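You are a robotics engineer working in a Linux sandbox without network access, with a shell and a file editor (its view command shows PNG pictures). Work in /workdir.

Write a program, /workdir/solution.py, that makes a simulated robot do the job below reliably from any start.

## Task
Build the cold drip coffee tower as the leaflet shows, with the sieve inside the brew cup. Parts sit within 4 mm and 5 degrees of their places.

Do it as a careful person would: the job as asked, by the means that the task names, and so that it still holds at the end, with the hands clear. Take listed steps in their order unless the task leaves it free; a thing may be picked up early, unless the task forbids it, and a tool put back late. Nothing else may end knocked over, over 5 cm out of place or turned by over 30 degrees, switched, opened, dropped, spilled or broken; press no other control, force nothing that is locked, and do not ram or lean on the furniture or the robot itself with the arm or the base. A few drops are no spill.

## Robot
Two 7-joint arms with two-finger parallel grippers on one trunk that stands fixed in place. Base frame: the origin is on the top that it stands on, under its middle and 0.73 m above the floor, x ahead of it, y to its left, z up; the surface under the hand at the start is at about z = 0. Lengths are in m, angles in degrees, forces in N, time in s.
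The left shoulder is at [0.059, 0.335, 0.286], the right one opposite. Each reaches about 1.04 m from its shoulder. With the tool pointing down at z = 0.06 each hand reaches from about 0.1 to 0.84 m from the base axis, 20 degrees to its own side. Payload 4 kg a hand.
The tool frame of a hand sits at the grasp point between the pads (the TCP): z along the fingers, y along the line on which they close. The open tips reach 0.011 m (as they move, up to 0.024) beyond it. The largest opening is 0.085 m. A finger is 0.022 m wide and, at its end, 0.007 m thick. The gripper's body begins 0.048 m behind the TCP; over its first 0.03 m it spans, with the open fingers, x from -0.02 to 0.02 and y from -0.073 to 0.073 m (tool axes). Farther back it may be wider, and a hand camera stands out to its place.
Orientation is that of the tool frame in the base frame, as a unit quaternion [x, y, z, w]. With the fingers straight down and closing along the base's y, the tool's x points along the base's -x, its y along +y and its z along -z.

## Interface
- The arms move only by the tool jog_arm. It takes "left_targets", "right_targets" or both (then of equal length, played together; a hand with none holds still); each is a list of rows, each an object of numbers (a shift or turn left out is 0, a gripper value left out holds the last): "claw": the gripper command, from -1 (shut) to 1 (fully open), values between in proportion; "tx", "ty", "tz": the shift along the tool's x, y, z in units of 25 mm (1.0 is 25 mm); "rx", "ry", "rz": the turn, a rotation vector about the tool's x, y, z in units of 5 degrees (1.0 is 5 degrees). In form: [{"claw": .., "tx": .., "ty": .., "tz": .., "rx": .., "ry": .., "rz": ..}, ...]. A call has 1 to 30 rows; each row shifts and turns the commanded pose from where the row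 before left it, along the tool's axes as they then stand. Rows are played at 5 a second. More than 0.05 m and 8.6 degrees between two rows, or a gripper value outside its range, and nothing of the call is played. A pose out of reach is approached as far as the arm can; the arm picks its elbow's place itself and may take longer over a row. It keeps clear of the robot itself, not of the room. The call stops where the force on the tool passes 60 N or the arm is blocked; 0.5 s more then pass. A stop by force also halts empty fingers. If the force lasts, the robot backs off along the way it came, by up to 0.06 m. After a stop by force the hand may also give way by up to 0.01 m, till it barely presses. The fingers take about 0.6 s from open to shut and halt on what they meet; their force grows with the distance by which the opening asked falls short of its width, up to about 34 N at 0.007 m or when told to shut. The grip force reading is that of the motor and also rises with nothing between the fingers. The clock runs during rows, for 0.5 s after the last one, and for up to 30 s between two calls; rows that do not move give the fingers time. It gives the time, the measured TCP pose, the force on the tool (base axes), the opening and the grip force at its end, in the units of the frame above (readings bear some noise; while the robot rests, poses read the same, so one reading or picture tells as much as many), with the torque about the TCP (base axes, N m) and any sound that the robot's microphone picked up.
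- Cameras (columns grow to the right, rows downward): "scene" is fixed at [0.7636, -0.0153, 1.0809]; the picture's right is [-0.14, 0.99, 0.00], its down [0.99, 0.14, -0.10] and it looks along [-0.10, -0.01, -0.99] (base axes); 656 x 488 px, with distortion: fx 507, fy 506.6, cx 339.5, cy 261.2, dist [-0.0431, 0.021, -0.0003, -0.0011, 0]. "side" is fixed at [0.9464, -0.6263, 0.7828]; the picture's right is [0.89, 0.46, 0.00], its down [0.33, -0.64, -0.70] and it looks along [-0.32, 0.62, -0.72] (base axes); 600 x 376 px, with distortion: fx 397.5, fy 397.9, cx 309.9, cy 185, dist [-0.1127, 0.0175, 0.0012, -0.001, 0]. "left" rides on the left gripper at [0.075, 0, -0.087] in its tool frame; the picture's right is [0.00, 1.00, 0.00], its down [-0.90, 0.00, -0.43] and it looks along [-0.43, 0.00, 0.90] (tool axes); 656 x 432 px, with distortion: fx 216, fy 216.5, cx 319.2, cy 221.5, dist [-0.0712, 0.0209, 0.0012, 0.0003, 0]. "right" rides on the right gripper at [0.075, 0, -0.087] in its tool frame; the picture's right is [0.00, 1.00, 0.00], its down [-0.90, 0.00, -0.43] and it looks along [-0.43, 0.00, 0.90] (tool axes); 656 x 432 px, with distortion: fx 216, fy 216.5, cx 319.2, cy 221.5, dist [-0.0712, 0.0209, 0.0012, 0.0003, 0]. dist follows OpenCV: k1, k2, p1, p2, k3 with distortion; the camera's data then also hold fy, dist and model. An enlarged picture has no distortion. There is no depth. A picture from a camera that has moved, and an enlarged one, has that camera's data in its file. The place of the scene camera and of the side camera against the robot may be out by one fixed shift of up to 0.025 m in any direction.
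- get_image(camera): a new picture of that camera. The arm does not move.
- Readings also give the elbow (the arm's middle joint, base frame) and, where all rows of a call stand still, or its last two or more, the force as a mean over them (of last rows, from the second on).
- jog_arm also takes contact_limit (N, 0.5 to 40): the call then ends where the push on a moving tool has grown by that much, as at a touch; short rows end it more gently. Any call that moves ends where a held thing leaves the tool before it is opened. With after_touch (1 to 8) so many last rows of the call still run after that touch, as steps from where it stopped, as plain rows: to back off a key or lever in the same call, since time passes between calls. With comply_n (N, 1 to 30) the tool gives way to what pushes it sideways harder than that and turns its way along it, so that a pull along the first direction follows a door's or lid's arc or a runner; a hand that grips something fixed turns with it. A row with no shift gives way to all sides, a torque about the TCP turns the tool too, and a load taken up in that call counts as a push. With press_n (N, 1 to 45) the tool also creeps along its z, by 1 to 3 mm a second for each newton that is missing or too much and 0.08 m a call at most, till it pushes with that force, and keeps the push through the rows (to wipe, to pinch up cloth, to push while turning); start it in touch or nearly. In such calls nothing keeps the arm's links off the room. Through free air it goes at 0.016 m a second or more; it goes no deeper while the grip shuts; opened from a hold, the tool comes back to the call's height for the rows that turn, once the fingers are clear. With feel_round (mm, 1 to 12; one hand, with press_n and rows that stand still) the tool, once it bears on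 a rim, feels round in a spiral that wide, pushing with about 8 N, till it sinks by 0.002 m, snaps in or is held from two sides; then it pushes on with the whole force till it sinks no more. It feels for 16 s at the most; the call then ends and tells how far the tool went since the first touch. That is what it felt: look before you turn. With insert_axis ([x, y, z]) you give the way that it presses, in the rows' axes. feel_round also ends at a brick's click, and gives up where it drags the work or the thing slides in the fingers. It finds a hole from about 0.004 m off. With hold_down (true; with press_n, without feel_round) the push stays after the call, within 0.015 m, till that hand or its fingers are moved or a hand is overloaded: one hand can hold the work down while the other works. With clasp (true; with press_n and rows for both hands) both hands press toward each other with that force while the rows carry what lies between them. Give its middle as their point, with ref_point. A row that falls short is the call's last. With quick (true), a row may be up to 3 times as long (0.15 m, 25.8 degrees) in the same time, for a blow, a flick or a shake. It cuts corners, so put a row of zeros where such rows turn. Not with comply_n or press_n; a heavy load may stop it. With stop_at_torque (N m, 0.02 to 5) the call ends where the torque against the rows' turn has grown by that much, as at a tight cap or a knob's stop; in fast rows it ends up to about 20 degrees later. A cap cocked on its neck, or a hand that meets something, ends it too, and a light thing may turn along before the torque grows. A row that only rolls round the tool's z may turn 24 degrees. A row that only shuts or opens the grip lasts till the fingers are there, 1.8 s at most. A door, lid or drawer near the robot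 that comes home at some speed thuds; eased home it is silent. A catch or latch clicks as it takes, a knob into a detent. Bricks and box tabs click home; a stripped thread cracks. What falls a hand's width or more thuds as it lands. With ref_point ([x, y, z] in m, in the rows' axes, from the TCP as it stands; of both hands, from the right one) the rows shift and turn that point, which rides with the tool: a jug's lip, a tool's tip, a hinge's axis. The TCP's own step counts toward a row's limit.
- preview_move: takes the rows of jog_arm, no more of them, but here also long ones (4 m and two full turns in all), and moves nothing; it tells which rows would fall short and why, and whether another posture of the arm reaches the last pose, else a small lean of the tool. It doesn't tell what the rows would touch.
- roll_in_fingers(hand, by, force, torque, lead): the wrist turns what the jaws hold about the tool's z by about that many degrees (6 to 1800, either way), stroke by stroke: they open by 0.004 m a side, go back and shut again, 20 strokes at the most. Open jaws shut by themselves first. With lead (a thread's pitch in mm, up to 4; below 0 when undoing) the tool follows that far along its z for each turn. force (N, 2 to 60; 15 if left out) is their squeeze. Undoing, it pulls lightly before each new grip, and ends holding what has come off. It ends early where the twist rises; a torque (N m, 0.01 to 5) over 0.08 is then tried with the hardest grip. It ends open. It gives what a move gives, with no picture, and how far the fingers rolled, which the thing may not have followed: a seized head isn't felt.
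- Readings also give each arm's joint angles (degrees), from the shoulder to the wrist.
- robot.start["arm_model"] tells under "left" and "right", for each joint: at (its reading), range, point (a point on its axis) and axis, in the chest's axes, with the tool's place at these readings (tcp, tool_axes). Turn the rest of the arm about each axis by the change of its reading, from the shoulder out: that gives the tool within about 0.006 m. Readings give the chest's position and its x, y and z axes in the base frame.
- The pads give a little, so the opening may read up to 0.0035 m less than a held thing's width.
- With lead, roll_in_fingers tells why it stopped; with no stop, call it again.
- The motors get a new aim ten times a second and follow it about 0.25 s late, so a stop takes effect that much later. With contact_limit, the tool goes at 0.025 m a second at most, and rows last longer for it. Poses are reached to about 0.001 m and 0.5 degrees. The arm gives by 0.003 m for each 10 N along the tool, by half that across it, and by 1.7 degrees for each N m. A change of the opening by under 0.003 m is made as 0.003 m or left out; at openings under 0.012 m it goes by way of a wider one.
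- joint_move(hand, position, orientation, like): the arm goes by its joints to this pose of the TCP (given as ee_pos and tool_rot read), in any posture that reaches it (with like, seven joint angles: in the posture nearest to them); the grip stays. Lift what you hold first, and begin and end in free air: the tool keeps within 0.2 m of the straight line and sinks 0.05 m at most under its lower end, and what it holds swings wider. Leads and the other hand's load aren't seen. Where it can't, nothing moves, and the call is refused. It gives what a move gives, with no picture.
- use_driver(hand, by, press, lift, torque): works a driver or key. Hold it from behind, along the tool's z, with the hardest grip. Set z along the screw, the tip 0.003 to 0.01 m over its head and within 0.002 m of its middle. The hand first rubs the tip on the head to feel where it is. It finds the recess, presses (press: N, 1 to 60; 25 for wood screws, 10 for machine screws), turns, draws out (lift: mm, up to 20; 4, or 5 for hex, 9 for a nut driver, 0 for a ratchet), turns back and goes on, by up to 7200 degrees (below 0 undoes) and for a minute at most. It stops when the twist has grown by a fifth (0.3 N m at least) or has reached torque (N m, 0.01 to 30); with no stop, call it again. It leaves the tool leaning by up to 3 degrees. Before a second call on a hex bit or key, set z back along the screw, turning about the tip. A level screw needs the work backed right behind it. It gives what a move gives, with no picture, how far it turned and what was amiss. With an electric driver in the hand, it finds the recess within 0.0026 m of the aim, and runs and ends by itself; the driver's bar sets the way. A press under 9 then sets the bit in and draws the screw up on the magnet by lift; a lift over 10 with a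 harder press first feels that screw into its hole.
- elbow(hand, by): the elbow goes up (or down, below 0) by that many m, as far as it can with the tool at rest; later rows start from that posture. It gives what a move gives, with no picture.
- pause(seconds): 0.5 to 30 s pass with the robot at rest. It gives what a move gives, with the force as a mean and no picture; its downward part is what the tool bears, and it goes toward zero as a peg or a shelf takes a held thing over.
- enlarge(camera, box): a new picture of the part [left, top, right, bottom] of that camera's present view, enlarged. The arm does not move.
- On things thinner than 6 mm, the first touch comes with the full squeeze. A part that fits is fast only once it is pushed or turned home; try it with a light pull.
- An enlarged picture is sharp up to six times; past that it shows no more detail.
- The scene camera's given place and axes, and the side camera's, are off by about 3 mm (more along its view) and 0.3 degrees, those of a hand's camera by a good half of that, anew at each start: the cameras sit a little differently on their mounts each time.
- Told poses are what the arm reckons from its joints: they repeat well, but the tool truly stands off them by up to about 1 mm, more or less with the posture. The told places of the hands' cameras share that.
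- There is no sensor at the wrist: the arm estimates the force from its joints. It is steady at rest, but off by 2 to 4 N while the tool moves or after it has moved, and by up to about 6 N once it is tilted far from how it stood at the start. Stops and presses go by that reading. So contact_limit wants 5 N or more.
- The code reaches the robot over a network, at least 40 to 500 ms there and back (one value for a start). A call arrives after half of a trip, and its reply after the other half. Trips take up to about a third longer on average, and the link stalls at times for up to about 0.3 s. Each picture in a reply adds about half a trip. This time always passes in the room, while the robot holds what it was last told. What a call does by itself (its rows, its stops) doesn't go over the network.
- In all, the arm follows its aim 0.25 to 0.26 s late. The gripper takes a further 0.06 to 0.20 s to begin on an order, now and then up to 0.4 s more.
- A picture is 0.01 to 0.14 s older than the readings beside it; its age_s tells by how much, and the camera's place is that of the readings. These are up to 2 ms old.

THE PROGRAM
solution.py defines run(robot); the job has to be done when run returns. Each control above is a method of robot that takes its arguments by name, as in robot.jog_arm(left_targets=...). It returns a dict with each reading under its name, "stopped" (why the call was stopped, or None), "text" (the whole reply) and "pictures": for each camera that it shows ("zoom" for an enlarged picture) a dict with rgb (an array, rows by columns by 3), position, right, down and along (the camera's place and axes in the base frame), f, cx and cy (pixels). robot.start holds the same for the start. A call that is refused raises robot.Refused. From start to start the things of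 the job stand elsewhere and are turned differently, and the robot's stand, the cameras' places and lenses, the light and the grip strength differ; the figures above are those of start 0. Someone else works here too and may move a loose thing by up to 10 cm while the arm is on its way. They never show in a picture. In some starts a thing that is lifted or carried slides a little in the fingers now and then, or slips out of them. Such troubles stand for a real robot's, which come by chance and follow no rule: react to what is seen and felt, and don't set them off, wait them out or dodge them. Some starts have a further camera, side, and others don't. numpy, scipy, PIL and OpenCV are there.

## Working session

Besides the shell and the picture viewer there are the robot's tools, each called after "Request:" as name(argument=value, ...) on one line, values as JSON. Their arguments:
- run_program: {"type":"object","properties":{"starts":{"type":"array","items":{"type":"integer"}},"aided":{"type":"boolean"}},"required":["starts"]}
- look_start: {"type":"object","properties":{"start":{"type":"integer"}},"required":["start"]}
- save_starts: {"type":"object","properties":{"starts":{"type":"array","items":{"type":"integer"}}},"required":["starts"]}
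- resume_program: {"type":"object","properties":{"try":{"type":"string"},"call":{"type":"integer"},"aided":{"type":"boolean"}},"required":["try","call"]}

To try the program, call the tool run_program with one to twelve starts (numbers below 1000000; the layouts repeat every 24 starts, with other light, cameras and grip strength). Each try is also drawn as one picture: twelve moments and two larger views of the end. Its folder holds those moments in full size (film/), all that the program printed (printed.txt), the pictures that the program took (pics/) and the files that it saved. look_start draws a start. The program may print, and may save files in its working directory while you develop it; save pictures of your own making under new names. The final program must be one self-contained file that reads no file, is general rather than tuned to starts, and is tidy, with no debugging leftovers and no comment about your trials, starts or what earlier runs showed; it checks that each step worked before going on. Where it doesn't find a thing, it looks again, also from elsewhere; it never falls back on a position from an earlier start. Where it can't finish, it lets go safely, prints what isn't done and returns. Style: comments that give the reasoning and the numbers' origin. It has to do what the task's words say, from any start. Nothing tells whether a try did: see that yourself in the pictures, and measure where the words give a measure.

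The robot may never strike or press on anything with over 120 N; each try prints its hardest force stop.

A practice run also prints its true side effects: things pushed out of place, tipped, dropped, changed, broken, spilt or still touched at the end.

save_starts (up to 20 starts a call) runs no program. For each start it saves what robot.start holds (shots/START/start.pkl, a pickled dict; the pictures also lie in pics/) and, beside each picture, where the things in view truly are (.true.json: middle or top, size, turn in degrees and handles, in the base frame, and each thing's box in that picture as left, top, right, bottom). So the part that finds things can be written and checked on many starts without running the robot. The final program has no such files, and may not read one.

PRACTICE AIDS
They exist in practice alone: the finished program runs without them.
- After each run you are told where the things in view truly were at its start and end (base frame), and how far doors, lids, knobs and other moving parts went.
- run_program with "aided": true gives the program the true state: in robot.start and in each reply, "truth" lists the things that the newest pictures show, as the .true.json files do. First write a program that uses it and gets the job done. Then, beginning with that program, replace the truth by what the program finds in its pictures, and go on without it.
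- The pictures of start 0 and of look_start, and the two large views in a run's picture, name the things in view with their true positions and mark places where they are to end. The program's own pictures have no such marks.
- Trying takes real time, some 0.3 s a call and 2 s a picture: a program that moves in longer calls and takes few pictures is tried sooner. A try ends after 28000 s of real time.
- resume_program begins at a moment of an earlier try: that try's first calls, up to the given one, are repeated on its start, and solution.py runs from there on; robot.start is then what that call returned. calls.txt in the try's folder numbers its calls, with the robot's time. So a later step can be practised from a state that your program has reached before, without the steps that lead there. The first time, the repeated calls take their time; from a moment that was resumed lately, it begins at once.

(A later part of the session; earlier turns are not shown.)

```bash
cd /workdir; cat src/f_plan.py
```

```text
# ---------------------------------------------------------------- planning

HOVER = 90 * MM  # how far back along its axis the hand looks at a part, before a grip and after one
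ARRIVAL = 30 * MM  # a part arrives this high over its mouth, in case it has slid down in the fingers


class Place:
    """Where a part goes: at an offset from the thing that bears it (figures in mm).

    entry: how far it travels from the mouth to its seat. drop: how far above the seat the fingers must let go.
    """

    def __init__(self, support, offset, entry, drop=0):
        self.support, self.offset = support, Pose(np.multiply(offset, MM))
        self.entry, self.drop = entry * MM, drop * MM
        self.release = (2 if drop else 4) * MM  # each finger opens by this much; less where there is no room

    @property
    def pose(self):
        return self.support.pose * self.offset


class Grasp:
    """The tool's pose in a part's frame, the width held, the room beside each open finger, and how poor a hold it is."""

    def __init__(self, pose, width, slack, cost):
        self.pose, self.width, self.slack, self.cost = pose, width, slack, cost


@functools.cache
def grasps(shape):
    """Every way to hold the shape across its axis, the best first. A ring is held by its rim, between two holes."""
    found = []
    for rank, (width, z0, z1) in enumerate(shape.grips):
        end = fingertip(width)
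        stretch = np.outer(np.arange(z0 + 0.25 * MM, z1, 0.5 * MM), UP)
        heights = z1 + np.r_[np.arange(12, -18, -1.5), np.arange(-18, (z0 - z1) / MM, -12)] * MM
        mounts = [Pose(np.zeros(3))]
        tilts = [0] + [sign * tilt for tilt in (8, 15, 22, 30, 45, 60, 75, 90, 105, 120) for sign in (1, -1)]
        if shape.holes:
            rim = Pose(around(6)[1] * (shape.radius - width / 2), turn(-30 * DEG * UP))
            mounts, tilts = [rim, rim * spins(2)[1]], [0]
        for tilt in tilts:
            R, options, kept = turn((0, tilt * DEG, 0)) @ DOWN, [], []
            # The pad's working face is 18 mm wide and reaches from 2 to 30 mm behind the tip; off draws it back.
            for height, off in itertools.product(heights, np.array((0, 4, 7, 10, 13) if abs(tilt) > 20 else (0,)) * MM):
                pose = Pose((np.sign(tilt) * off, 0, height) - R[:, 2] * (end - 15 * MM), R)
                x, _, z = pose.local(stretch).T
                contact = np.sum((np.abs(x) < 9 * MM) & (z < end - 2 * MM) & (z > end - 30 * MM)) * 0.5 * MM
                if contact >= 3.5 * MM and shape.gap((mounts[0] * pose).at(hand_skin(width + 6 * MM))).min() >= 2 * MM:
                    options.append((abs(tilt) / 18 + 5 * (1 - contact / min(z1 - z0, 28 * MM)) + off / (10 * MM)
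                                    + (z1 - height) / (60 * MM) + 3 * rank, pose))
            for cost, pose in sorted(options, key=lambda option: option[0]):
                if all(norm(pose.p - other) > (1 + min(abs(tilt) / 8, 3) + cost / 3 * bool(tilt)) * MM for other in kept):
                    kept.append(pose.p)
                    found += [Grasp(mount * pose, width, slack * MM, cost + extra)
                              for mount in mounts for slack, extra in ((8, 0), (4, 1.5))]
    return sorted(found, key=lambda grasp: grasp.cost)


class Planner:
    """Chooses hands, grasps and ways. Costs are in no unit: 1 is about as bad as a grasp tilted by 18 degrees."""

    def __init__(self, table, arms):
        self.table, self.arms = table, arms
        self.random = np.random.default_rng(0)
        self.whim = 0.0  # grows with each failure, so that the same choice is not made again

    def other(self, arm):
        return self.arms[1 - self.arms.index(arm)]

    def easiest(self, arm, tools, ways, skin, thing, ample, limit=np.inf):
        """The cost and index of the best of the tool poses, each of which must also be good when shifted by the ways."""
        ways = np.array([np.broadcast_to(way, tools.p.shape) for way in ways])
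        strains = np.max([arm.strain(tools.shifted(way)) for way in ways], 0)
        costs = 3 * strains ** 2 + 0.1 * np.abs(arm.posture(tools)[3]) + self.whim * self.random.random(len(strains))
        order = np.argsort(costs)
        order = order[(strains[order] <= 1) & (costs[order] < limit)]
        order = order[tools[order].at(skin)[..., 2].min(-1) > self.table.level + 2.5 * MM]
        if len(order):  # a sample of the points rules most of them out quickly
            order = order[self.table.clearance(tools[order].at(skin[::11]), [thing]) > 1.5 * MM]
        best = None
        for index in order:
            if costs[index] >= limit - 0.1:
                break
            cloud = tools[index].at(skin)
            gap = self.table.clearance(cloud + ways[:, index, None], [thing]).min()
            cost = costs[index] + 3 * max(0, 1 - gap / ample) ** 2
            if gap > 1.5 * MM and cost < limit:
                limit, best = cost, index
        return (np.inf, None) if best is None else (limit, best)

    def taking(self, arm, thing, grasp, turns, limit=np.inf):
        tools = thing.pose * turns * grasp.pose
        ways = [np.zeros(3), -tools.axis * HOVER / 2, -tools.axis * HOVER, UP * 60 * MM]
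        return self.easiest(arm, tools, ways, hand_skin(grasp.width + 2 * grasp.slack), thing, 10 * MM, limit)

    def setting(self, arm, thing, held, width, place, limit=np.inf):
        """The cost and the tool's pose for letting go there, with the tool at the pose held in the part's frame."""
        tools = place.pose.shifted(UP * place.drop) * spins(thing.shape.turns) * held
        ways = [np.zeros(3), -tools.axis * HOVER, UP * (place.entry - place.drop + ARRIVAL)]
        skin = np.r_[hand_skin(width), hand_skin(width + 2 * place.release)]
        cost, index = self.easiest(arm, tools, ways, skin, thing, 4 * MM, limit)
        return cost, None if index is None else tools[index]

    def choose(self, things, place):
        """The arm, the thing, the grasp and its turn that suit both the taking and the setting down; None if none do."""
        best, limit = None, np.inf
        turns = spins(things[0].shape.turns)
        for grasp in grasps(things[0].shape):
            if grasp.cost > limit - 0.3:
                break
            for arm, thing in itertools.product(self.arms, things):
                cost = grasp.cost - 0.5 * arm.side * thing.middle[1] + 0.3 + self.whim * self.random.random()
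                taking, index = self.taking(arm, thing, grasp, turns, limit - cost)
                if index is not None:
                    cost += taking
                    cost += self.setting(arm, thing, grasp.pose, grasp.width, place, limit - cost)[0]
                    if cost < limit:
                        limit, best = cost, (arm, thing, grasp, turns[index:index + 1])
        return best

    def route(self, arm, goal):
        """Poses to pass on the way to the goal: up, across and down, with a way round to a high end if need be."""
        start, skin, without, hand = arm.pose, arm.skin, [arm.load], self.other(arm).hand
        low, high = sorted((start, goal), key=lambda pose: pose.p[2])
        options = []
        for level in low.p[2] + np.arange(0, 0.36, 0.02):
            top = max(level, high.p[2])
            options.append([low.raised_to(level), high.raised_to(top)])
            if level < top - 0.03:
                options += [[low.raised_to(level), via.raised_to(level), via, high] for via in high.shifted(0.17 * around(8))]
        if low is goal:
            options = [stops[::-1] for stops in options]
        # What slips out of a low hand falls less far, so height costs as well as length.
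        costs = [norm(np.diff([pose.p for pose in (start, *stops, goal)], axis=0)).sum() + 0.03 * len(stops)
                 + 0.5 * min(pose.p[2] for pose in stops) for stops in options]
        bearable = max(1.3, arm.strain(start) + 0.05, arm.strain(goal) + 0.05)
        ample = 22 * MM if arm.load else 35 * MM
        best, limit = None, np.inf
        for index in np.argsort(costs):
            if costs[index] >= limit:
                break
            stops = options[index] + [goal]
            *across, down = [arm.line(a, b, 25 * MM) for a, b in zip(stops, stops[1:])]
            if max(arm.strain(leg).max() for leg in (*across, down)) > bearable:
                continue
            clouds = np.concatenate([leg.at(skin) for leg in across])
            gap = min(self.table.clearance(clouds, without, hand).min(), clouds[..., 2].min() - self.table.level)
            cost = costs[index] + 20 * max(0, ample - gap)
            if gap > 4 * MM and cost < limit and self.table.clearance(down.at(skin), without).min() > 1 * MM:
                best, limit = stops, cost
        if best is None:
            raise Trouble(f"the {arm.name} arm has no clear way to {np.round(goal.p, 3)}")
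        return best

    def vantage(self, arm, centre, eyes, costs):
        """The easiest tool pose that puts the camera at one of the eyes, each with a cost of its own, facing centre."""
        ahead, across = arm.mount.axis, arm.mount.R[:, 0]
        sights = [frame_on(ahead + aside * across).T for aside in (0, -0.5, 0.5)]
        rolls = spins(12).R
        R = np.array([frame_on(centre - eye) @ rolls @ sight for eye in eyes for sight in sights]).reshape(-1, 3, 3)
        tools = Pose(np.repeat(eyes, 36, 0) - R @ arm.mount.p, R)
        strains = arm.strain(tools)
        costs = (np.repeat(costs, 36) + 2 * strains ** 2 + 0.6 * angle(tools.axis, -UP) ** 2
                 + 0.15 * norm(turn_between(arm.pose.R, R)))
        for index in np.argsort(costs):
            cloud = tools[index].at(arm.skin)
            gap = self.table.clearance(cloud, [arm.load], self.other(arm).hand)
            if strains[index] < 1 and min(gap, cloud[:, 2].min() - self.table.level) > 45 * MM:
                return tools[index]
        raise Trouble(f"the {arm.name} arm has no place to look from")

    def watch_pose(self, arm, place):
        """Where the other hand sees the held part, and what bears it, from the side and across this hand's view."""
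        watcher, thing = self.other(arm), arm.load
        mouth = place.pose.p + UP * place.entry
        seated = Thing(thing.shape, thing.pose.shifted(place.pose.p - thing.pose.p))
        points = np.r_[seated.skin, thing.skin]
        eyes = np.array([mouth + 0.37 * (np.cos(rise) * around(1, watcher.side * bearing)[0] + np.sin(rise) * UP)
                         for rise in np.array((20, 30, 42)) * DEG for bearing in np.arange(45, 136, 15) * DEG])
        seen = np.array([in_sight(points, eye, [*self.table.things(thing), arm.hand]).mean() for eye in eyes])
        apart = np.sin(angle(eyes - mouth, (arm.pose * arm.mount).p - mouth))
        return self.vantage(watcher, (mouth + thing.middle) / 2, eyes, 3 * (1 - seen) + 2 * (1 - apart))
```

```bash
cd /workdir; cat src/g_job.py; cat dev/hook.py; cat mk.sh
```

```text
# ---------------------------------------------------------------- the job

# The leaflet's steps: the part, which earlier part of the tower bears it (0 is the base), and the figures of its Place.
# The fingers are too thick to open inside the cup, so the sieve is let go 15 mm over the cup's floor.
STEPS = [(CARAFE, 0, (0, 0, 20), 5),
         *[(LONG_POST, 0, PITCH / MM * way + (0, 0, 6), 14) for way in around(3)],
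         (RING, 0, (0, 0, 136), 22),
         (CUP, 5, (0, 0, -23), 32),
         (SIEVE, 6, (0, 0, 4.5), 55.5, 15),
         (DISH, 6, (0, 0, 53), 7),
         *[(SHORT_POST, post, (0, 0, 139), 13) for post in (2, 3, 4)],
         (RING, 0, (0, 0, 230), 14),
         (RESERVOIR, 12, (0, 0, -20), 29),
         (LID, 13, (0, 0, 97), 7),
         (ROD, 14, (0, 0, -62), 81)]
TRIES = 8  # for each step


class Job:
    def __init__(self, robot):
        readings = dict(robot.start)
        self.arms = [Arm(robot, name, readings) for name in HANDS]
        self.scene = Camera(robot, "scene")
        self.table = Table()
        self.plan = Planner(self.table, self.arms)
        self.mat = None  # low and high corner
        self.origin = None  # where the part in hand was taken from
        self.failures = 0  # at the present step

    # ---- moving

    def go(self, arm, goal, within=6 * MM):
        *stops, goal = self.plan.route(arm, goal)
        stride = 28 * MM if arm.load else 45 * MM
        for stop in stops:
            if min(norm(stop.p - arm.pose.p) + 0.1 * norm(turn_between(stop.R, arm.pose.R)), norm(stop.p - goal.p)) > 3 * MM:
                arm.move(stop, stride, max(within, 6 * MM))
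        arm.move(goal, stride, within)

    @staticmethod
    def parking(arm):
        """High beside the arm's own end of the mat, where it hides nothing from the scene camera."""
        return Pose((0.42, arm.side * 0.52, 0.34), turn(UP * arm.side * 150 * DEG) @ DOWN)

    def park(self, arm):
        goal = self.parking(arm)
        if arm.load:
            goal = Pose(goal.p, arm.pose.R)
        if norm(arm.pose.p - goal.p) > 30 * MM:
            self.go(arm, goal, 25 * MM)

    # ---- finding things

    def places(self, margin):
        return tiles(self.mat[0] - (margin, margin, 0), self.mat[1] + (margin, margin, 0))

    def scene_views(self, margin):
        """Enlarged pictures along the mat, which overlap by more than a ring's width."""
        low, high = self.mat
        reach = (high[0] - low[0]) / 2 + margin + 70 * MM
        middles = np.linspace(low[1] + 0.1 - margin, high[1] - 0.1 + margin, 2 + int((high[1] - low[1]) / 0.3))
        return [self.scene.look(camera_pose(self.scene.lens).shifted(self.scene.offset),
                                ((low[0] + high[0]) / 2, y, low[2]) + reach * around(12), [arm.hand for arm in self.arms])
                for y in middles]

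    def measure_mat(self, view):
        self.scene.mat, points = find_mat(view)
        self.mat = np.percentile(points, (0.5, 99.5), axis=0)

    def learn_hand(self, arm, base):
        """Looks at the base with the hand turned four ways, which parts the camera's error from the base's place."""
        # Nothing as laid out stands higher than 0.17 m.
        over = Pose(base.pose.p * (1, 1, 0) + UP * 0.22, DOWN)
        turns = over * spins(24)
        views = []
        for roll, pitch in ((-135, 0), (-45, 12), (45, 0), (135, -12)):
            tool = turns[np.argmin(np.abs(arm.posture(turns)[3] + arm.side * roll * DEG))]
            if not views:
                arm.move(tool.raised_to(0.3))
            arm.move(tool.twisted(np.r_[0, 0, 0, tool.R[:, 1] * pitch * DEG], base.middle))
            if not views:
                wide = arm.look(base.surroundings(70 * MM))
                arm.camera.mat = find_mat(wide)[0]
                base, _ = locate([wide], base, (), spans((45, 45, 0)), leeway(base, (2, 2, 2), 0, 3), True)
            views.append(arm.look(base.surroundings(10 * MM)))
        base = Thing(BASE, Pose(base.pose.p, frame_on(UP, base.pose.R[:, 0])).raised_to(MAT))
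        base = calibrate(views, base, leeway(base, (5, 5, 2), 0, 3))
        arm.move(arm.pose.raised_to(0.3))
        arm.move(self.parking(arm), within=25 * MM)
        if min(agreement([view], [base], ()) for view in views) < LIKELY:
            raise Trouble("the base is not where it was seen")
        return base

    def get_ready(self):
        """Finds the base, ties the three cameras together on it, and finds the parts."""
        for arm in self.arms:
            arm.move(arm.pose.raised_to(max(arm.pose.p[2], 0.34)), within=25 * MM)
            arm.move(self.parking(arm), within=25 * MM)
        for camera in (self.scene, *(arm.camera for arm in self.arms)):
            camera.offset, camera.error = np.zeros(3), np.zeros(6)
        whole = self.scene.look()
        self.measure_mat(whole)
        views = self.scene_views(0)
        seen, value = self.table.find(BASE, views, self.places(0))
        if value < LIKELY:
            raise Trouble("the base is not in sight")
        left = self.learn_hand(self.arms[0], Thing(BASE, seen.pose.raised_to(MAT)))
        right = self.learn_hand(self.arms[1], left)
        if norm(left.pose.p - right.pose.p) > 8 * MM:
            raise Trouble("the base has been moved")
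        base = Thing(BASE, Pose((left.pose.p + right.pose.p) / 2, frame_on(UP, left.pose.R[:, 0] + right.pose.R[:, 0])))
        for camera, own in ((self.arms[0].camera, left), (self.arms[1].camera, right), (self.scene, seen)):
            camera.offset = base.pose.p - own.pose.p
        self.table.tower, self.table.level = [base], base.pose.p[2]
        self.measure_mat(whole)
        self.table.gather(views, self.places(0))
        self.table.note_fixtures(views, self.places(0))
        self.table.gather(views, self.places(0), FALLEN)

    def survey(self):
        """Checks every loose part from above, and looks for any that is missing: from above, then with the hands."""
        table = self.table
        for arm in self.arms:
            self.park(arm)
        margin = 0.1
        views = self.scene_views(margin)
        for thing in table.confirm(views, [thing for thing in table.loose if all(arm.load is not thing for arm in self.arms)]):
            table.loose.remove(thing)
        view = best_view(views, table.tower[0].middle)
        if agreement([view], table.tower, table.loose) < LIKELY:
            moved = spun([view], search([view], table.tower, (), spans((110, 110, 0))), ())
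            if agreement([view], moved, table.loose) > LIKELY:
                for thing, there in zip(table.tower, moved):
                    thing.pose = there.pose
        table.gather(views, self.places(margin))
        table.gather(views, self.places(margin), FALLEN)
        low, high = self.mat
        for y in np.linspace(low[1] + 0.05, high[1] - 0.05, 5):
            arm = self.arms[int(y < 0)]
            if not table.missing() or arm.load:
                continue
            centre = np.array([(low[0] + high[0]) / 2, y, table.level])
            self.park(self.plan.other(arm))
            self.go(arm, self.plan.vantage(arm, centre, centre + 0.42 * UP + 0.12 * around(8), np.zeros(8)), 25 * MM)
            view = arm.look(centre + 0.3 * around(12))
            table.gather([view], [place for place in self.places(margin) if abs(place[1] - y) < 0.16], FALLEN)

    # ---- taking

    def inspect(self, arm, thing, tool):
        """Measures the thing from two sides, ending over it, and checks that its neighbours are where they were."""
        table = self.table
        hover = tool.shifted(-tool.axis * HOVER)
        asides = hover.shifted(70 * MM * around(8) + 20 * MM * UP)
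        eyes = (asides * arm.mount).p
        parallax = angle(eyes - thing.middle, (hover * arm.mount).p - thing.middle)
        hidden = [1 - in_sight(thing.skin, eye, [Hand(pose, arm.opening), *table.things(thing)]).mean()
                  for eye, pose in zip(eyes, asides)]
        costs = (np.maximum(arm.strain(asides) - 0.5, 0) * 2 + hidden - parallax
                 + np.maximum(1 - table.clearance(asides.at(arm.skin)) / (25 * MM), 0) * 2)
        self.go(arm, asides[np.argmin(costs)])
        views = [arm.look(thing.surroundings(20 * MM))]
        self.go(arm, hover)
        views.append(arm.look(thing.surroundings(20 * MM)))
        others = table.things(thing)
        if thing.upright:
            coarse, fine = leeway(thing, (12, 12, 10), 0, 4), leeway(thing, (2, 2, 2), 2, 2)
        else:
            coarse, fine = leeway(thing, (12, 12, 15), 18, 6), leeway(thing, (2, 2, 2), 4, 2)
        found, _ = locate(views, thing, others, coarse, fine)
        found, _ = locate(views, found, others, leeway(found, (2, 2, 2), 4, 2), fine)
        if min(likeness([view], found, others) for view in views) < LIKELY:
            raise Lost(thing, "is not where it was seen")
        thing.pose = found.pose
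        near = [other for other in table.loose if other is not thing and norm(other.middle - thing.middle) < 0.19]
        if near and self.failures < 3:
            for other in table.confirm([arm.look(np.concatenate([other.surroundings(15 * MM) for other in near]))], near):
                raise Lost(other, "has been moved")

    def take(self, choice, place):
        """Grips the chosen part and lifts it clear. The choice is made anew where a closer look speaks against it."""
        for _ in range(3):
            arm, thing, grasp, spin = choice
            self.park(self.plan.other(arm))
            arm.grip(grasp.width + 2 * grasp.slack)
            planned = (thing.pose * spin * grasp.pose)[0]
            self.inspect(arm, thing, planned)
            tool = (thing.pose * spin * grasp.pose)[0]
            if angle(tool.axis, planned.axis) < 8 * DEG and self.plan.taking(arm, thing, grasp, spin)[1] is not None:
                break
            choice = self.plan.choose([thing], place)
            if choice is None:
                raise Trouble(f"there is no way to take the {thing.shape.name}")
        else:
            raise Trouble(f"the {thing.shape.name} looks different each time")
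        back = tool.shifted(-tool.axis * HOVER)
        if norm(back.p - arm.pose.p) > 5 * MM:
            arm.move(back)
        arm.move(tool.shifted(-tool.axis * 50 * MM), 15 * MM, 0.8 * MM)
        if arm.feel(tool, 4.5 * MM) > 3 * MM:
            arm.move(back, 15 * MM)
            raise Trouble(f"the hand met something on its way to the {thing.shape.name}")
        arm.move(tool, within=1 * MM)
        arm.grip(0)
        if abs(arm.opening - grasp.width) > 4.5 * MM:
            arm.grip(grasp.width + 2 * grasp.slack)
            arm.move(back, 15 * MM)
            raise Lost(thing, "was not between the fingers")
        arm.load, arm.in_hand, arm.held_width = thing, arm.pose.inverse() * thing.pose, arm.opening
        self.origin = thing.pose
        arm.move(arm.pose.shifted(UP * 35 * MM), 7 * MM)
        return arm

    # ---- setting down

    def register(self, views, anchors, thing):
        """Lines the views up on the things that bear the part, so that it is measured against them and not the arms."""
        others = self.table.things(*anchors)
        twists, weights = [], []
        for view in views:
            count = len(view.marks(anchors, others, 5)[0])
            if count > 60:
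                across = frame_on(thing.middle - view.pose.p)
                view.shift = anchors[0].middle - search([view], anchors, others, spans((4, 4, 0), R=across))[0].middle
            twist = refine([view], anchors, others, leeway(anchors[0], (1, 1, 1), 0, 0.3))
            view.shift = view.shift - twist[:3]
            twists.append(np.r_[-view.shift[:2], 0, 0, 0, twist[5]])
            weights.append(count + 20)
        if agreement(views, anchors, others) < LIKELY:
            raise Trouble(f"the {anchors[0].shape.name} is not where it was seen")
        # What the views agree on is taken to be a move of the things themselves.
        twist, about = np.average(twists, 0, weights), anchors[0].middle
        for anchor in anchors:
            anchor.pose = anchor.pose.twisted(twist, about)
        for view in views:
            view.shift = view.shift + twist[:3]
        return twist[:3]

    def sight(self, arm, thing, place, shift, lean):
        """Measures the part with both hands' cameras; it may be so far out (mm, degrees). Tells whether it was seen."""
        table = self.table
        anchors = table.tower if place.support in table.tower else [place.support] if place.support in table.fixtures else []
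        near = np.concatenate([thing.surroundings(shift * MM)] + [anchor.skin for anchor in anchors])
        near = near[(norm(near - place.pose.p - UP * place.entry) < 0.09) | (np.arange(len(near)) < len(thing.skin))]
        views = [one.look(near, [self.plan.other(one).hand]) for one in (arm, self.plan.other(arm))]
        guess = Thing(thing.shape, thing.pose.shifted(self.register(views, anchors, thing) if anchors else 0))
        others = table.things(thing)
        if arm.load:
            # Between the pads a part can slide and swing, but hardly move across them.
            ring = lean / 3 if thing.shape.holes else 0
            coarse = spans((shift, 3, shift), (ring, lean, ring), arm.pose.R)
        else:
            coarse = leeway(guess, (shift, shift, shift), lean)
        found, value = locate(views, guess, others, coarse, leeway(guess, (1.5, 1.5, 1.5), 2, 2))
        if value > LIKELY:
            thing.pose = found.pose
            if arm.load:
                arm.in_hand = arm.pose.inverse() * thing.pose
        return value > LIKELY

    @staticmethod
    def seat(thing, place):
        """The thing's pose at the place, turned about its axis as little as it may be."""
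        seat = place.pose
        R = turn(swing(thing.pose.axis, seat.axis)) @ thing.pose.R
        if thing.shape.holes:
            R = seat.R @ turn(UP * 120 * DEG * np.round(turn_between(seat.R, R)[2] / (120 * DEG)))
        return Pose(seat.p, R)

    def miss(self, thing, place, lift):
        """How far any point of the thing is from where it would be so high over its seat."""
        return norm(thing.skin - self.seat(thing, place).shifted(UP * lift).at(thing.shape.skin)).max()

    def aim(self, arm, place, lift):
        return self.seat(arm.load, place).shifted(UP * lift) * arm.in_hand.inverse()

    def insert(self, arm, place, dither):
        """Lines the held part up just over its mouth and lowers it in. Tells whether it has got down to its seat."""
        thing, over = arm.load, place.entry + 6 * MM
        for _ in range(4):
            arm.move(self.aim(arm, place, over), 8 * MM, 1 * MM)
            if not self.sight(arm, thing, place, 6, 5) and not self.sight(arm, thing, place, 22, 14):
                return False
            if self.miss(thing, place, over) < 2.5 * MM:
                break
        else:
            return False
        arm.move(self.aim(arm, place, over - 2 * MM).shifted(dither), within=0.6 * MM)
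        left = arm.feel(self.aim(arm, place, place.drop).shifted(dither), 2 * MM)
        if self.sight(arm, thing, place, 5, 5):
            left = max(thing.middle[2] - place.pose.p[2] - place.drop - thing.shape.height / 2,
                       self.miss(thing, place, place.drop) - 2 * MM)
        return left < 3 * MM

    def let_go(self, arm, release):
        arm.load = None
        arm.grip(arm.held_width + 2 * release)
        arm.move(arm.pose.shifted(-arm.pose.axis * 25 * MM), 6 * MM)
        arm.move(arm.pose.shifted(-arm.pose.axis * (HOVER - 25 * MM)), 20 * MM)

    def put(self, arm, place):
        """Sets the held part in its place, lets go and checks that it sits there."""
        thing, watcher = arm.load, self.plan.other(arm)
        _, tool = self.plan.setting(arm, thing, arm.in_hand.inverse(), round(arm.held_width, 3), place)
        if tool is None:
            self.put_back(arm)
            raise Trouble(f"the {thing.shape.name} was held badly")
        self.park(watcher)
        self.go(arm, tool.shifted(UP * (place.entry - place.drop + ARRIVAL)))
        self.go(watcher, self.plan.watch_pose(arm, place), 25 * MM)
        watcher.grip(WIDEST)
        # A second and third attempt are a little to either side, in case the pictures mislead.
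        for dither in (np.zeros(3), np.zeros(3), *(1.2 * MM * around(3))):
            if not self.sight(arm, thing, place, 22, 14):
                raise Trouble(f"the {thing.shape.name} is not seen in the hand")
            if self.insert(arm, place, dither):
                break
            arm.move(arm.pose.shifted(UP * (place.pose.p[2] + place.entry + 15 * MM - thing.pose.p[2])), 6 * MM)
        else:
            raise Trouble(f"the {thing.shape.name} does not go in")
        self.let_go(arm, place.release)
        thing.pose = self.seat(thing, place)
        if not self.sight(arm, thing, place, 4, 3) and not self.sight(arm, thing, place, 12, 15):
            raise Lost(thing, "is not in its place")
        if self.miss(thing, place, 0) > 3.5 * MM:
            raise Trouble(f"the {thing.shape.name} does not sit right")
        # Of the measured pose only the play to the side is kept; the rest follows from what bears the part.
        thing.pose = Pose(np.r_[thing.middle[:2], place.pose.p[2]], place.pose.R)

    def put_back(self, arm):
        tool = self.origin * arm.in_hand.inverse()
        self.go(arm, tool.shifted(UP * 45 * MM), 1 * MM)
        arm.feel(tool, 3 * MM)
        self.let_go(arm, 4 * MM)

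    # ---- the steps

    def holder(self):
        return next((arm for arm in self.arms if arm.load), None)

    def free_spot(self, thing):
        """The roomiest spot on the mat near the thing, within easy reach."""
        low, high = self.mat
        spots = thing.middle + lattice(spans((200, 200, 0)), 20 * MM, 0)[:, :3]
        spots[:, 2] = self.table.level
        inset = np.array([1, 1, 0]) * (thing.shape.radius + 15 * MM)
        spots = spots[np.all((spots > low + inset)[:, :2] & (spots < high - inset)[:, :2], 1)]
        room = self.table.clearance(spots[:, None] + thing.shape.skin, [thing])
        best = np.argmax(np.minimum(room, 40 * MM) - 0.05 * norm(spots - thing.middle) - 0.1 * np.maximum(spots[:, 0] - 0.62, 0))
        return Place(Thing(thing.shape, Pose(spots[best])), (0, 0, 0), 0)

    def bring(self, shape, place):
        """Brings a part of that shape to the place. One that no single grasp suits is first stood upright on the mat."""
        arm = self.holder()
        if arm and arm.load.shape is not shape:
            self.put_back(arm)
            arm = None
        if not arm:
            things = [thing for thing in self.table.loose if thing.shape is shape]
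            if not things:
                raise Trouble(f"no {shape.name} is found")
            choice = self.plan.choose(things, place)
            if not choice:
                spot = self.free_spot(things[0])
                first = self.plan.choose(things[:1], spot)
                if first:
                    self.put(self.take(first, spot), spot)
                    choice = self.plan.choose(things, place)
            if not choice:
                raise Trouble(f"there is no way to take the {shape.name}")
            arm = self.take(choice, place)
        thing = arm.load
        self.put(arm, place)
        return thing

    def secure_reservoir(self):
        """The reservoir cannot stand on its spout; off its stand it leans on other parts or may fall on them."""
        stand = self.table.stand
        reservoirs = [thing for thing in self.table.loose if thing.shape is RESERVOIR]
        if stand and reservoirs and norm(reservoirs[0].pose.p - stand.pose.p) > 10 * MM:
            self.bring(RESERVOIR, Place(stand, (0, 0, 1), 16))
            self.survey()

    def next_step(self):
        shape, support, *figures = STEPS[len(self.table.tower) - 1]
        if len(self.table.tower) == 1 and self.failures < 3:
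            self.secure_reservoir()
        thing = self.bring(shape, Place(self.table.tower[support], *figures))
        self.table.loose.remove(thing)
        self.table.tower.append(thing)

    def build(self):
        """Goes through the steps; after any trouble it takes stock of the table and goes on from what it finds."""
        stale = False
        while len(self.table.tower) <= len(STEPS) and self.failures < TRIES:
            try:
                if not self.table.tower:
                    self.get_ready()
                    stale = bool(self.table.missing())
                if stale:
                    self.survey()
                self.next_step()
                stale, self.failures = False, 0
            except Trouble as trouble:
                print(f"Trouble: {trouble}.")
                if isinstance(trouble, Lost) and trouble.thing in self.table.loose:
                    self.table.loose.remove(trouble.thing)
                stale, self.failures = True, self.failures + 1
            self.plan.whim = 0.7 * max(0, self.failures - 1)

    def finish(self):
        for arm in self.arms:
            try:
                if arm.load:
                    self.put_back(arm)
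                if self.table.tower:
                    self.park(arm)
            except Trouble as trouble:
                print(f"Trouble: {trouble}.")
        undone = [step[0].name for step in STEPS[max(len(self.table.tower) - 1, 0):]]
        print("Not in place: " + ", ".join(undone) + "." if undone else "The tower is built.")


def run(robot):
    job = Job(robot)
    job.build()
    job.finish()


# ================= development hook (never in the final program)
import pickle as _pk, time as _tm, traceback as _tb, os as _os
_LOG = open('log.txt', 'w'); _S = dict(n=0, job=None, t0=_tm.time())
np.set_printoptions(precision=2, suppress=True, linewidth=200)
def log(*a):
    j = _S['job']; print('%6.1f' % (j.arms[0].readings['time_s'] if j else 0), *a, file=_LOG, flush=True)
def _th(t):
    return (t.shape.name, np.array(t.pose.p), np.array(t.pose.R))
def _vw(v):
    return dict(pic=dict(rgb=cv2.imencode('.png', (v.rgb * 255 + 0.5).astype(np.uint8))[1], position=np.array(v.told.p), right=np.array(v.told.R[:, 0]), down=np.array(v.told.R[:, 1]),
                         along=np.array(v.told.R[:, 2]), f=v.f, cx=v.centre[0], cy=v.centre[1]), name=v.camera.name, error=v.camera.error.copy(), offset=np.array(v.camera.offset), mat=v.camera.mat,
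                shift=np.array(v.shift), hands=[(np.array(h.pose.p), np.array(h.pose.R), h.low, h.high) for h in v.hands])
def _dump(tag, **kw):
    _S['n'] += 1; name = 'd%03d_%s.pkl' % (_S['n'], tag.replace(' ', '_'))
    _pk.dump(kw, open(name, 'wb')); return name
def _desc(t):
    return '%s %s tilt %.1f' % (t.shape.name, np.round(t.pose.p * 1000, 1), angle(t.pose.axis, UP) / DEG)
def _wrap(owner, name, after=None, before=None):
    old = owner[name] if isinstance(owner, dict) else getattr(owner, name)
    def new(*a, **k):
        t = _tm.process_time(); b = before(*a, **k) if before else None
        r = old(*a, **k)
        if after: after(r, b, _tm.process_time() - t, *a, **k)
        return r
    if isinstance(owner, dict): owner[name] = new
    else: setattr(owner, name, new)
def _loc(r, b, dt, views, thing, others, coarse, fine, coloured=False, count=3):
    if coloured: return
    n = _dump('loc_' + thing.shape.name, views=[_vw(v) for v in views], thing=_th(thing), found=_th(r[0]), others=[_th(o) for o in others], coarse=coarse, fine=fine)
    log('  locate', n[:4], _desc(r[0]), 'moved', (r[0].middle - thing.middle) * 1000, '%.1fdeg' % (norm(turn_between(thing.pose.R, r[0].pose.R)) / DEG), 'agr', np.array([agreement([v], [r[0]], others) for v in views]), 'shifts', *[v.shift * 1000 for v in views], '%.1fs' % dt)
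_wrap(globals(), 'locate', _loc)
def _gather(r, b, dt, self, views, places, tilts=(0,)):
    if len(b) + len(self.tower) == 16: return
    n = _dump('gather', views=[_vw(v) for v in views], places=places, tilts=tilts, before=b, tower=[_th(t) for t in self.tower], fixtures=[_th(t) for t in self.fixtures], loose=[_th(t) for t in self.loose], level=self.level, truth=_S['truth'])
    log('gather', n[:4], '%.1fs' % dt, 'missing', [s.name for s in self.missing()])
    for t in self.loose[len(b):]: log('   ', _desc(t), '%.2f' % likeness([best_view(views, t.middle)], t, self.things(t)))
_wrap(Table, 'gather', _gather, lambda self, *a: [_th(t) for t in self.loose])
def _confirm(r, b, dt, self, views, things):
    n = _dump('confirm', views=[_vw(v) for v in views], things=[_th(t) for t in things], all=[_th(t) for t in self.things()]) if r else '-'
    log('  confirm', n[:4], [(t.shape.name, round(float(likeness([best_view(views, t.middle)], t, self.things(t))), 2)) for t in things], 'ABSENT' * bool(r), [t.shape.name for t in r])
_wrap(Table, 'confirm', _confirm)
_wrap(Table, 'note_fixtures', lambda r, b, dt, self, *a: log('stand', self.stand and _desc(self.stand)))
_wrap(globals(), 'calibrate', lambda r, b, dt, views, *a: log('calibrate', views[0].camera.name, _desc(r), views[0].camera.error[:3] * 1000, views[0].camera.error[3:] / DEG, np.array([agreement([v], [r], ()) for v in views]), *[v.shift * 1000 for v in views]))
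_wrap(Planner, 'choose', lambda r, b, dt, *a: log('CHOOSE', r and (r[0].name, _desc(r[1]), 'tilt %.0f' % (angle(r[2].pose.axis, -UP) / DEG), r[2].pose.p * 1000, 'slack', r[2].slack, 'cost %.2f' % r[2].cost), '%.1fs' % dt))
def _move(r, b, dt, self, goal, *a, **k):
    e = norm(self.pose.p - goal.p) * 1000
    j = np.array(self.readings[self.name + '_joint angles'])
    if _S.get('verbose') or e > 2 or np.any(np.abs(j) > (168, 120, 168, 142, 168, 114, 170)):
        log('    move', self.name, goal.p, 'err %.1f mm %.2f deg' % (e, norm(turn_between(self.pose.R, goal.R)) / DEG), 'j', j.round().astype(int), 'pred', np.round(np.array(self.posture(self.pose)[1:]) / DEG).astype(int), 'strain %.2f' % self.strain(self.pose))
_wrap(Arm, 'move', _move)
_wrap(Arm, 'feel', lambda r, b, dt, self, *a: log('  feel', self.name, 'left %.1f' % (r * 1000), 'F', np.array(self.readings[self.name + '_ft_force']), 'j', np.round(self.readings[self.name + '_joint angles']).astype(int), self.readings['stopped'] or ''))
_wrap(Arm, 'grip', lambda r, b, dt, self, w: log('  grip', self.name, '%.1f -> %.1f' % (w * 1000, self.opening * 1000), self.readings[self.name + '_gripper_force']))
def _jog(r, b, dt, self, *a, **k):
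    t = self.readings['text'].split('time_s')[0].strip()
    snd = [l for l in self.readings['text'].split('\n') if 'sound' in l.lower() or 'heard' in l.lower()]
    if len(t) > 2 or snd: log('    TEXT', t[:200], snd)
_wrap(Arm, 'jog', _jog)
_wrap(Planner, 'route', lambda r, b, dt, self, arm, goal: (dt > 3 or _S.get('verbose')) and log('    route', arm.name, len(r), '%.1fs' % dt))
_wrap(Job, 'insert', lambda r, b, dt, self, arm, place, d: log('  insert', r, 'miss %.1f' % (self.miss(arm.load, place, place.drop) * 1000)))
_wrap(Job, 'next_step', lambda r, b, dt, self: log('PLACED', _desc(self.table.tower[-1]), 'cpu %.0f real %.0f' % (dt, _tm.time() - _S['t0'])))
_old_trouble = Trouble.__init__
def _tr(self, msg): _old_trouble(self, msg); log('TROUBLE', msg)
Trouble.__init__ = _tr
def run(robot):
    job = _S['job'] = Job(robot); _S['truth'] = robot.start.get('truth')
    try:
        dev(job, robot)
    except Exception:
        log(_tb.format_exc()); print(_tb.format_exc()[-1200:])
    log('END real %.0f' % (_tm.time() - _S['t0']))
def dev(job, robot):
    job.build(); job.finish()
#!/bin/bash
# mk.sh [extra files]: builds solution.py; with no argument the clean program
cd /workdir; cat src/*.py "$@" > solution.py; python -m py_compile solution.py
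```

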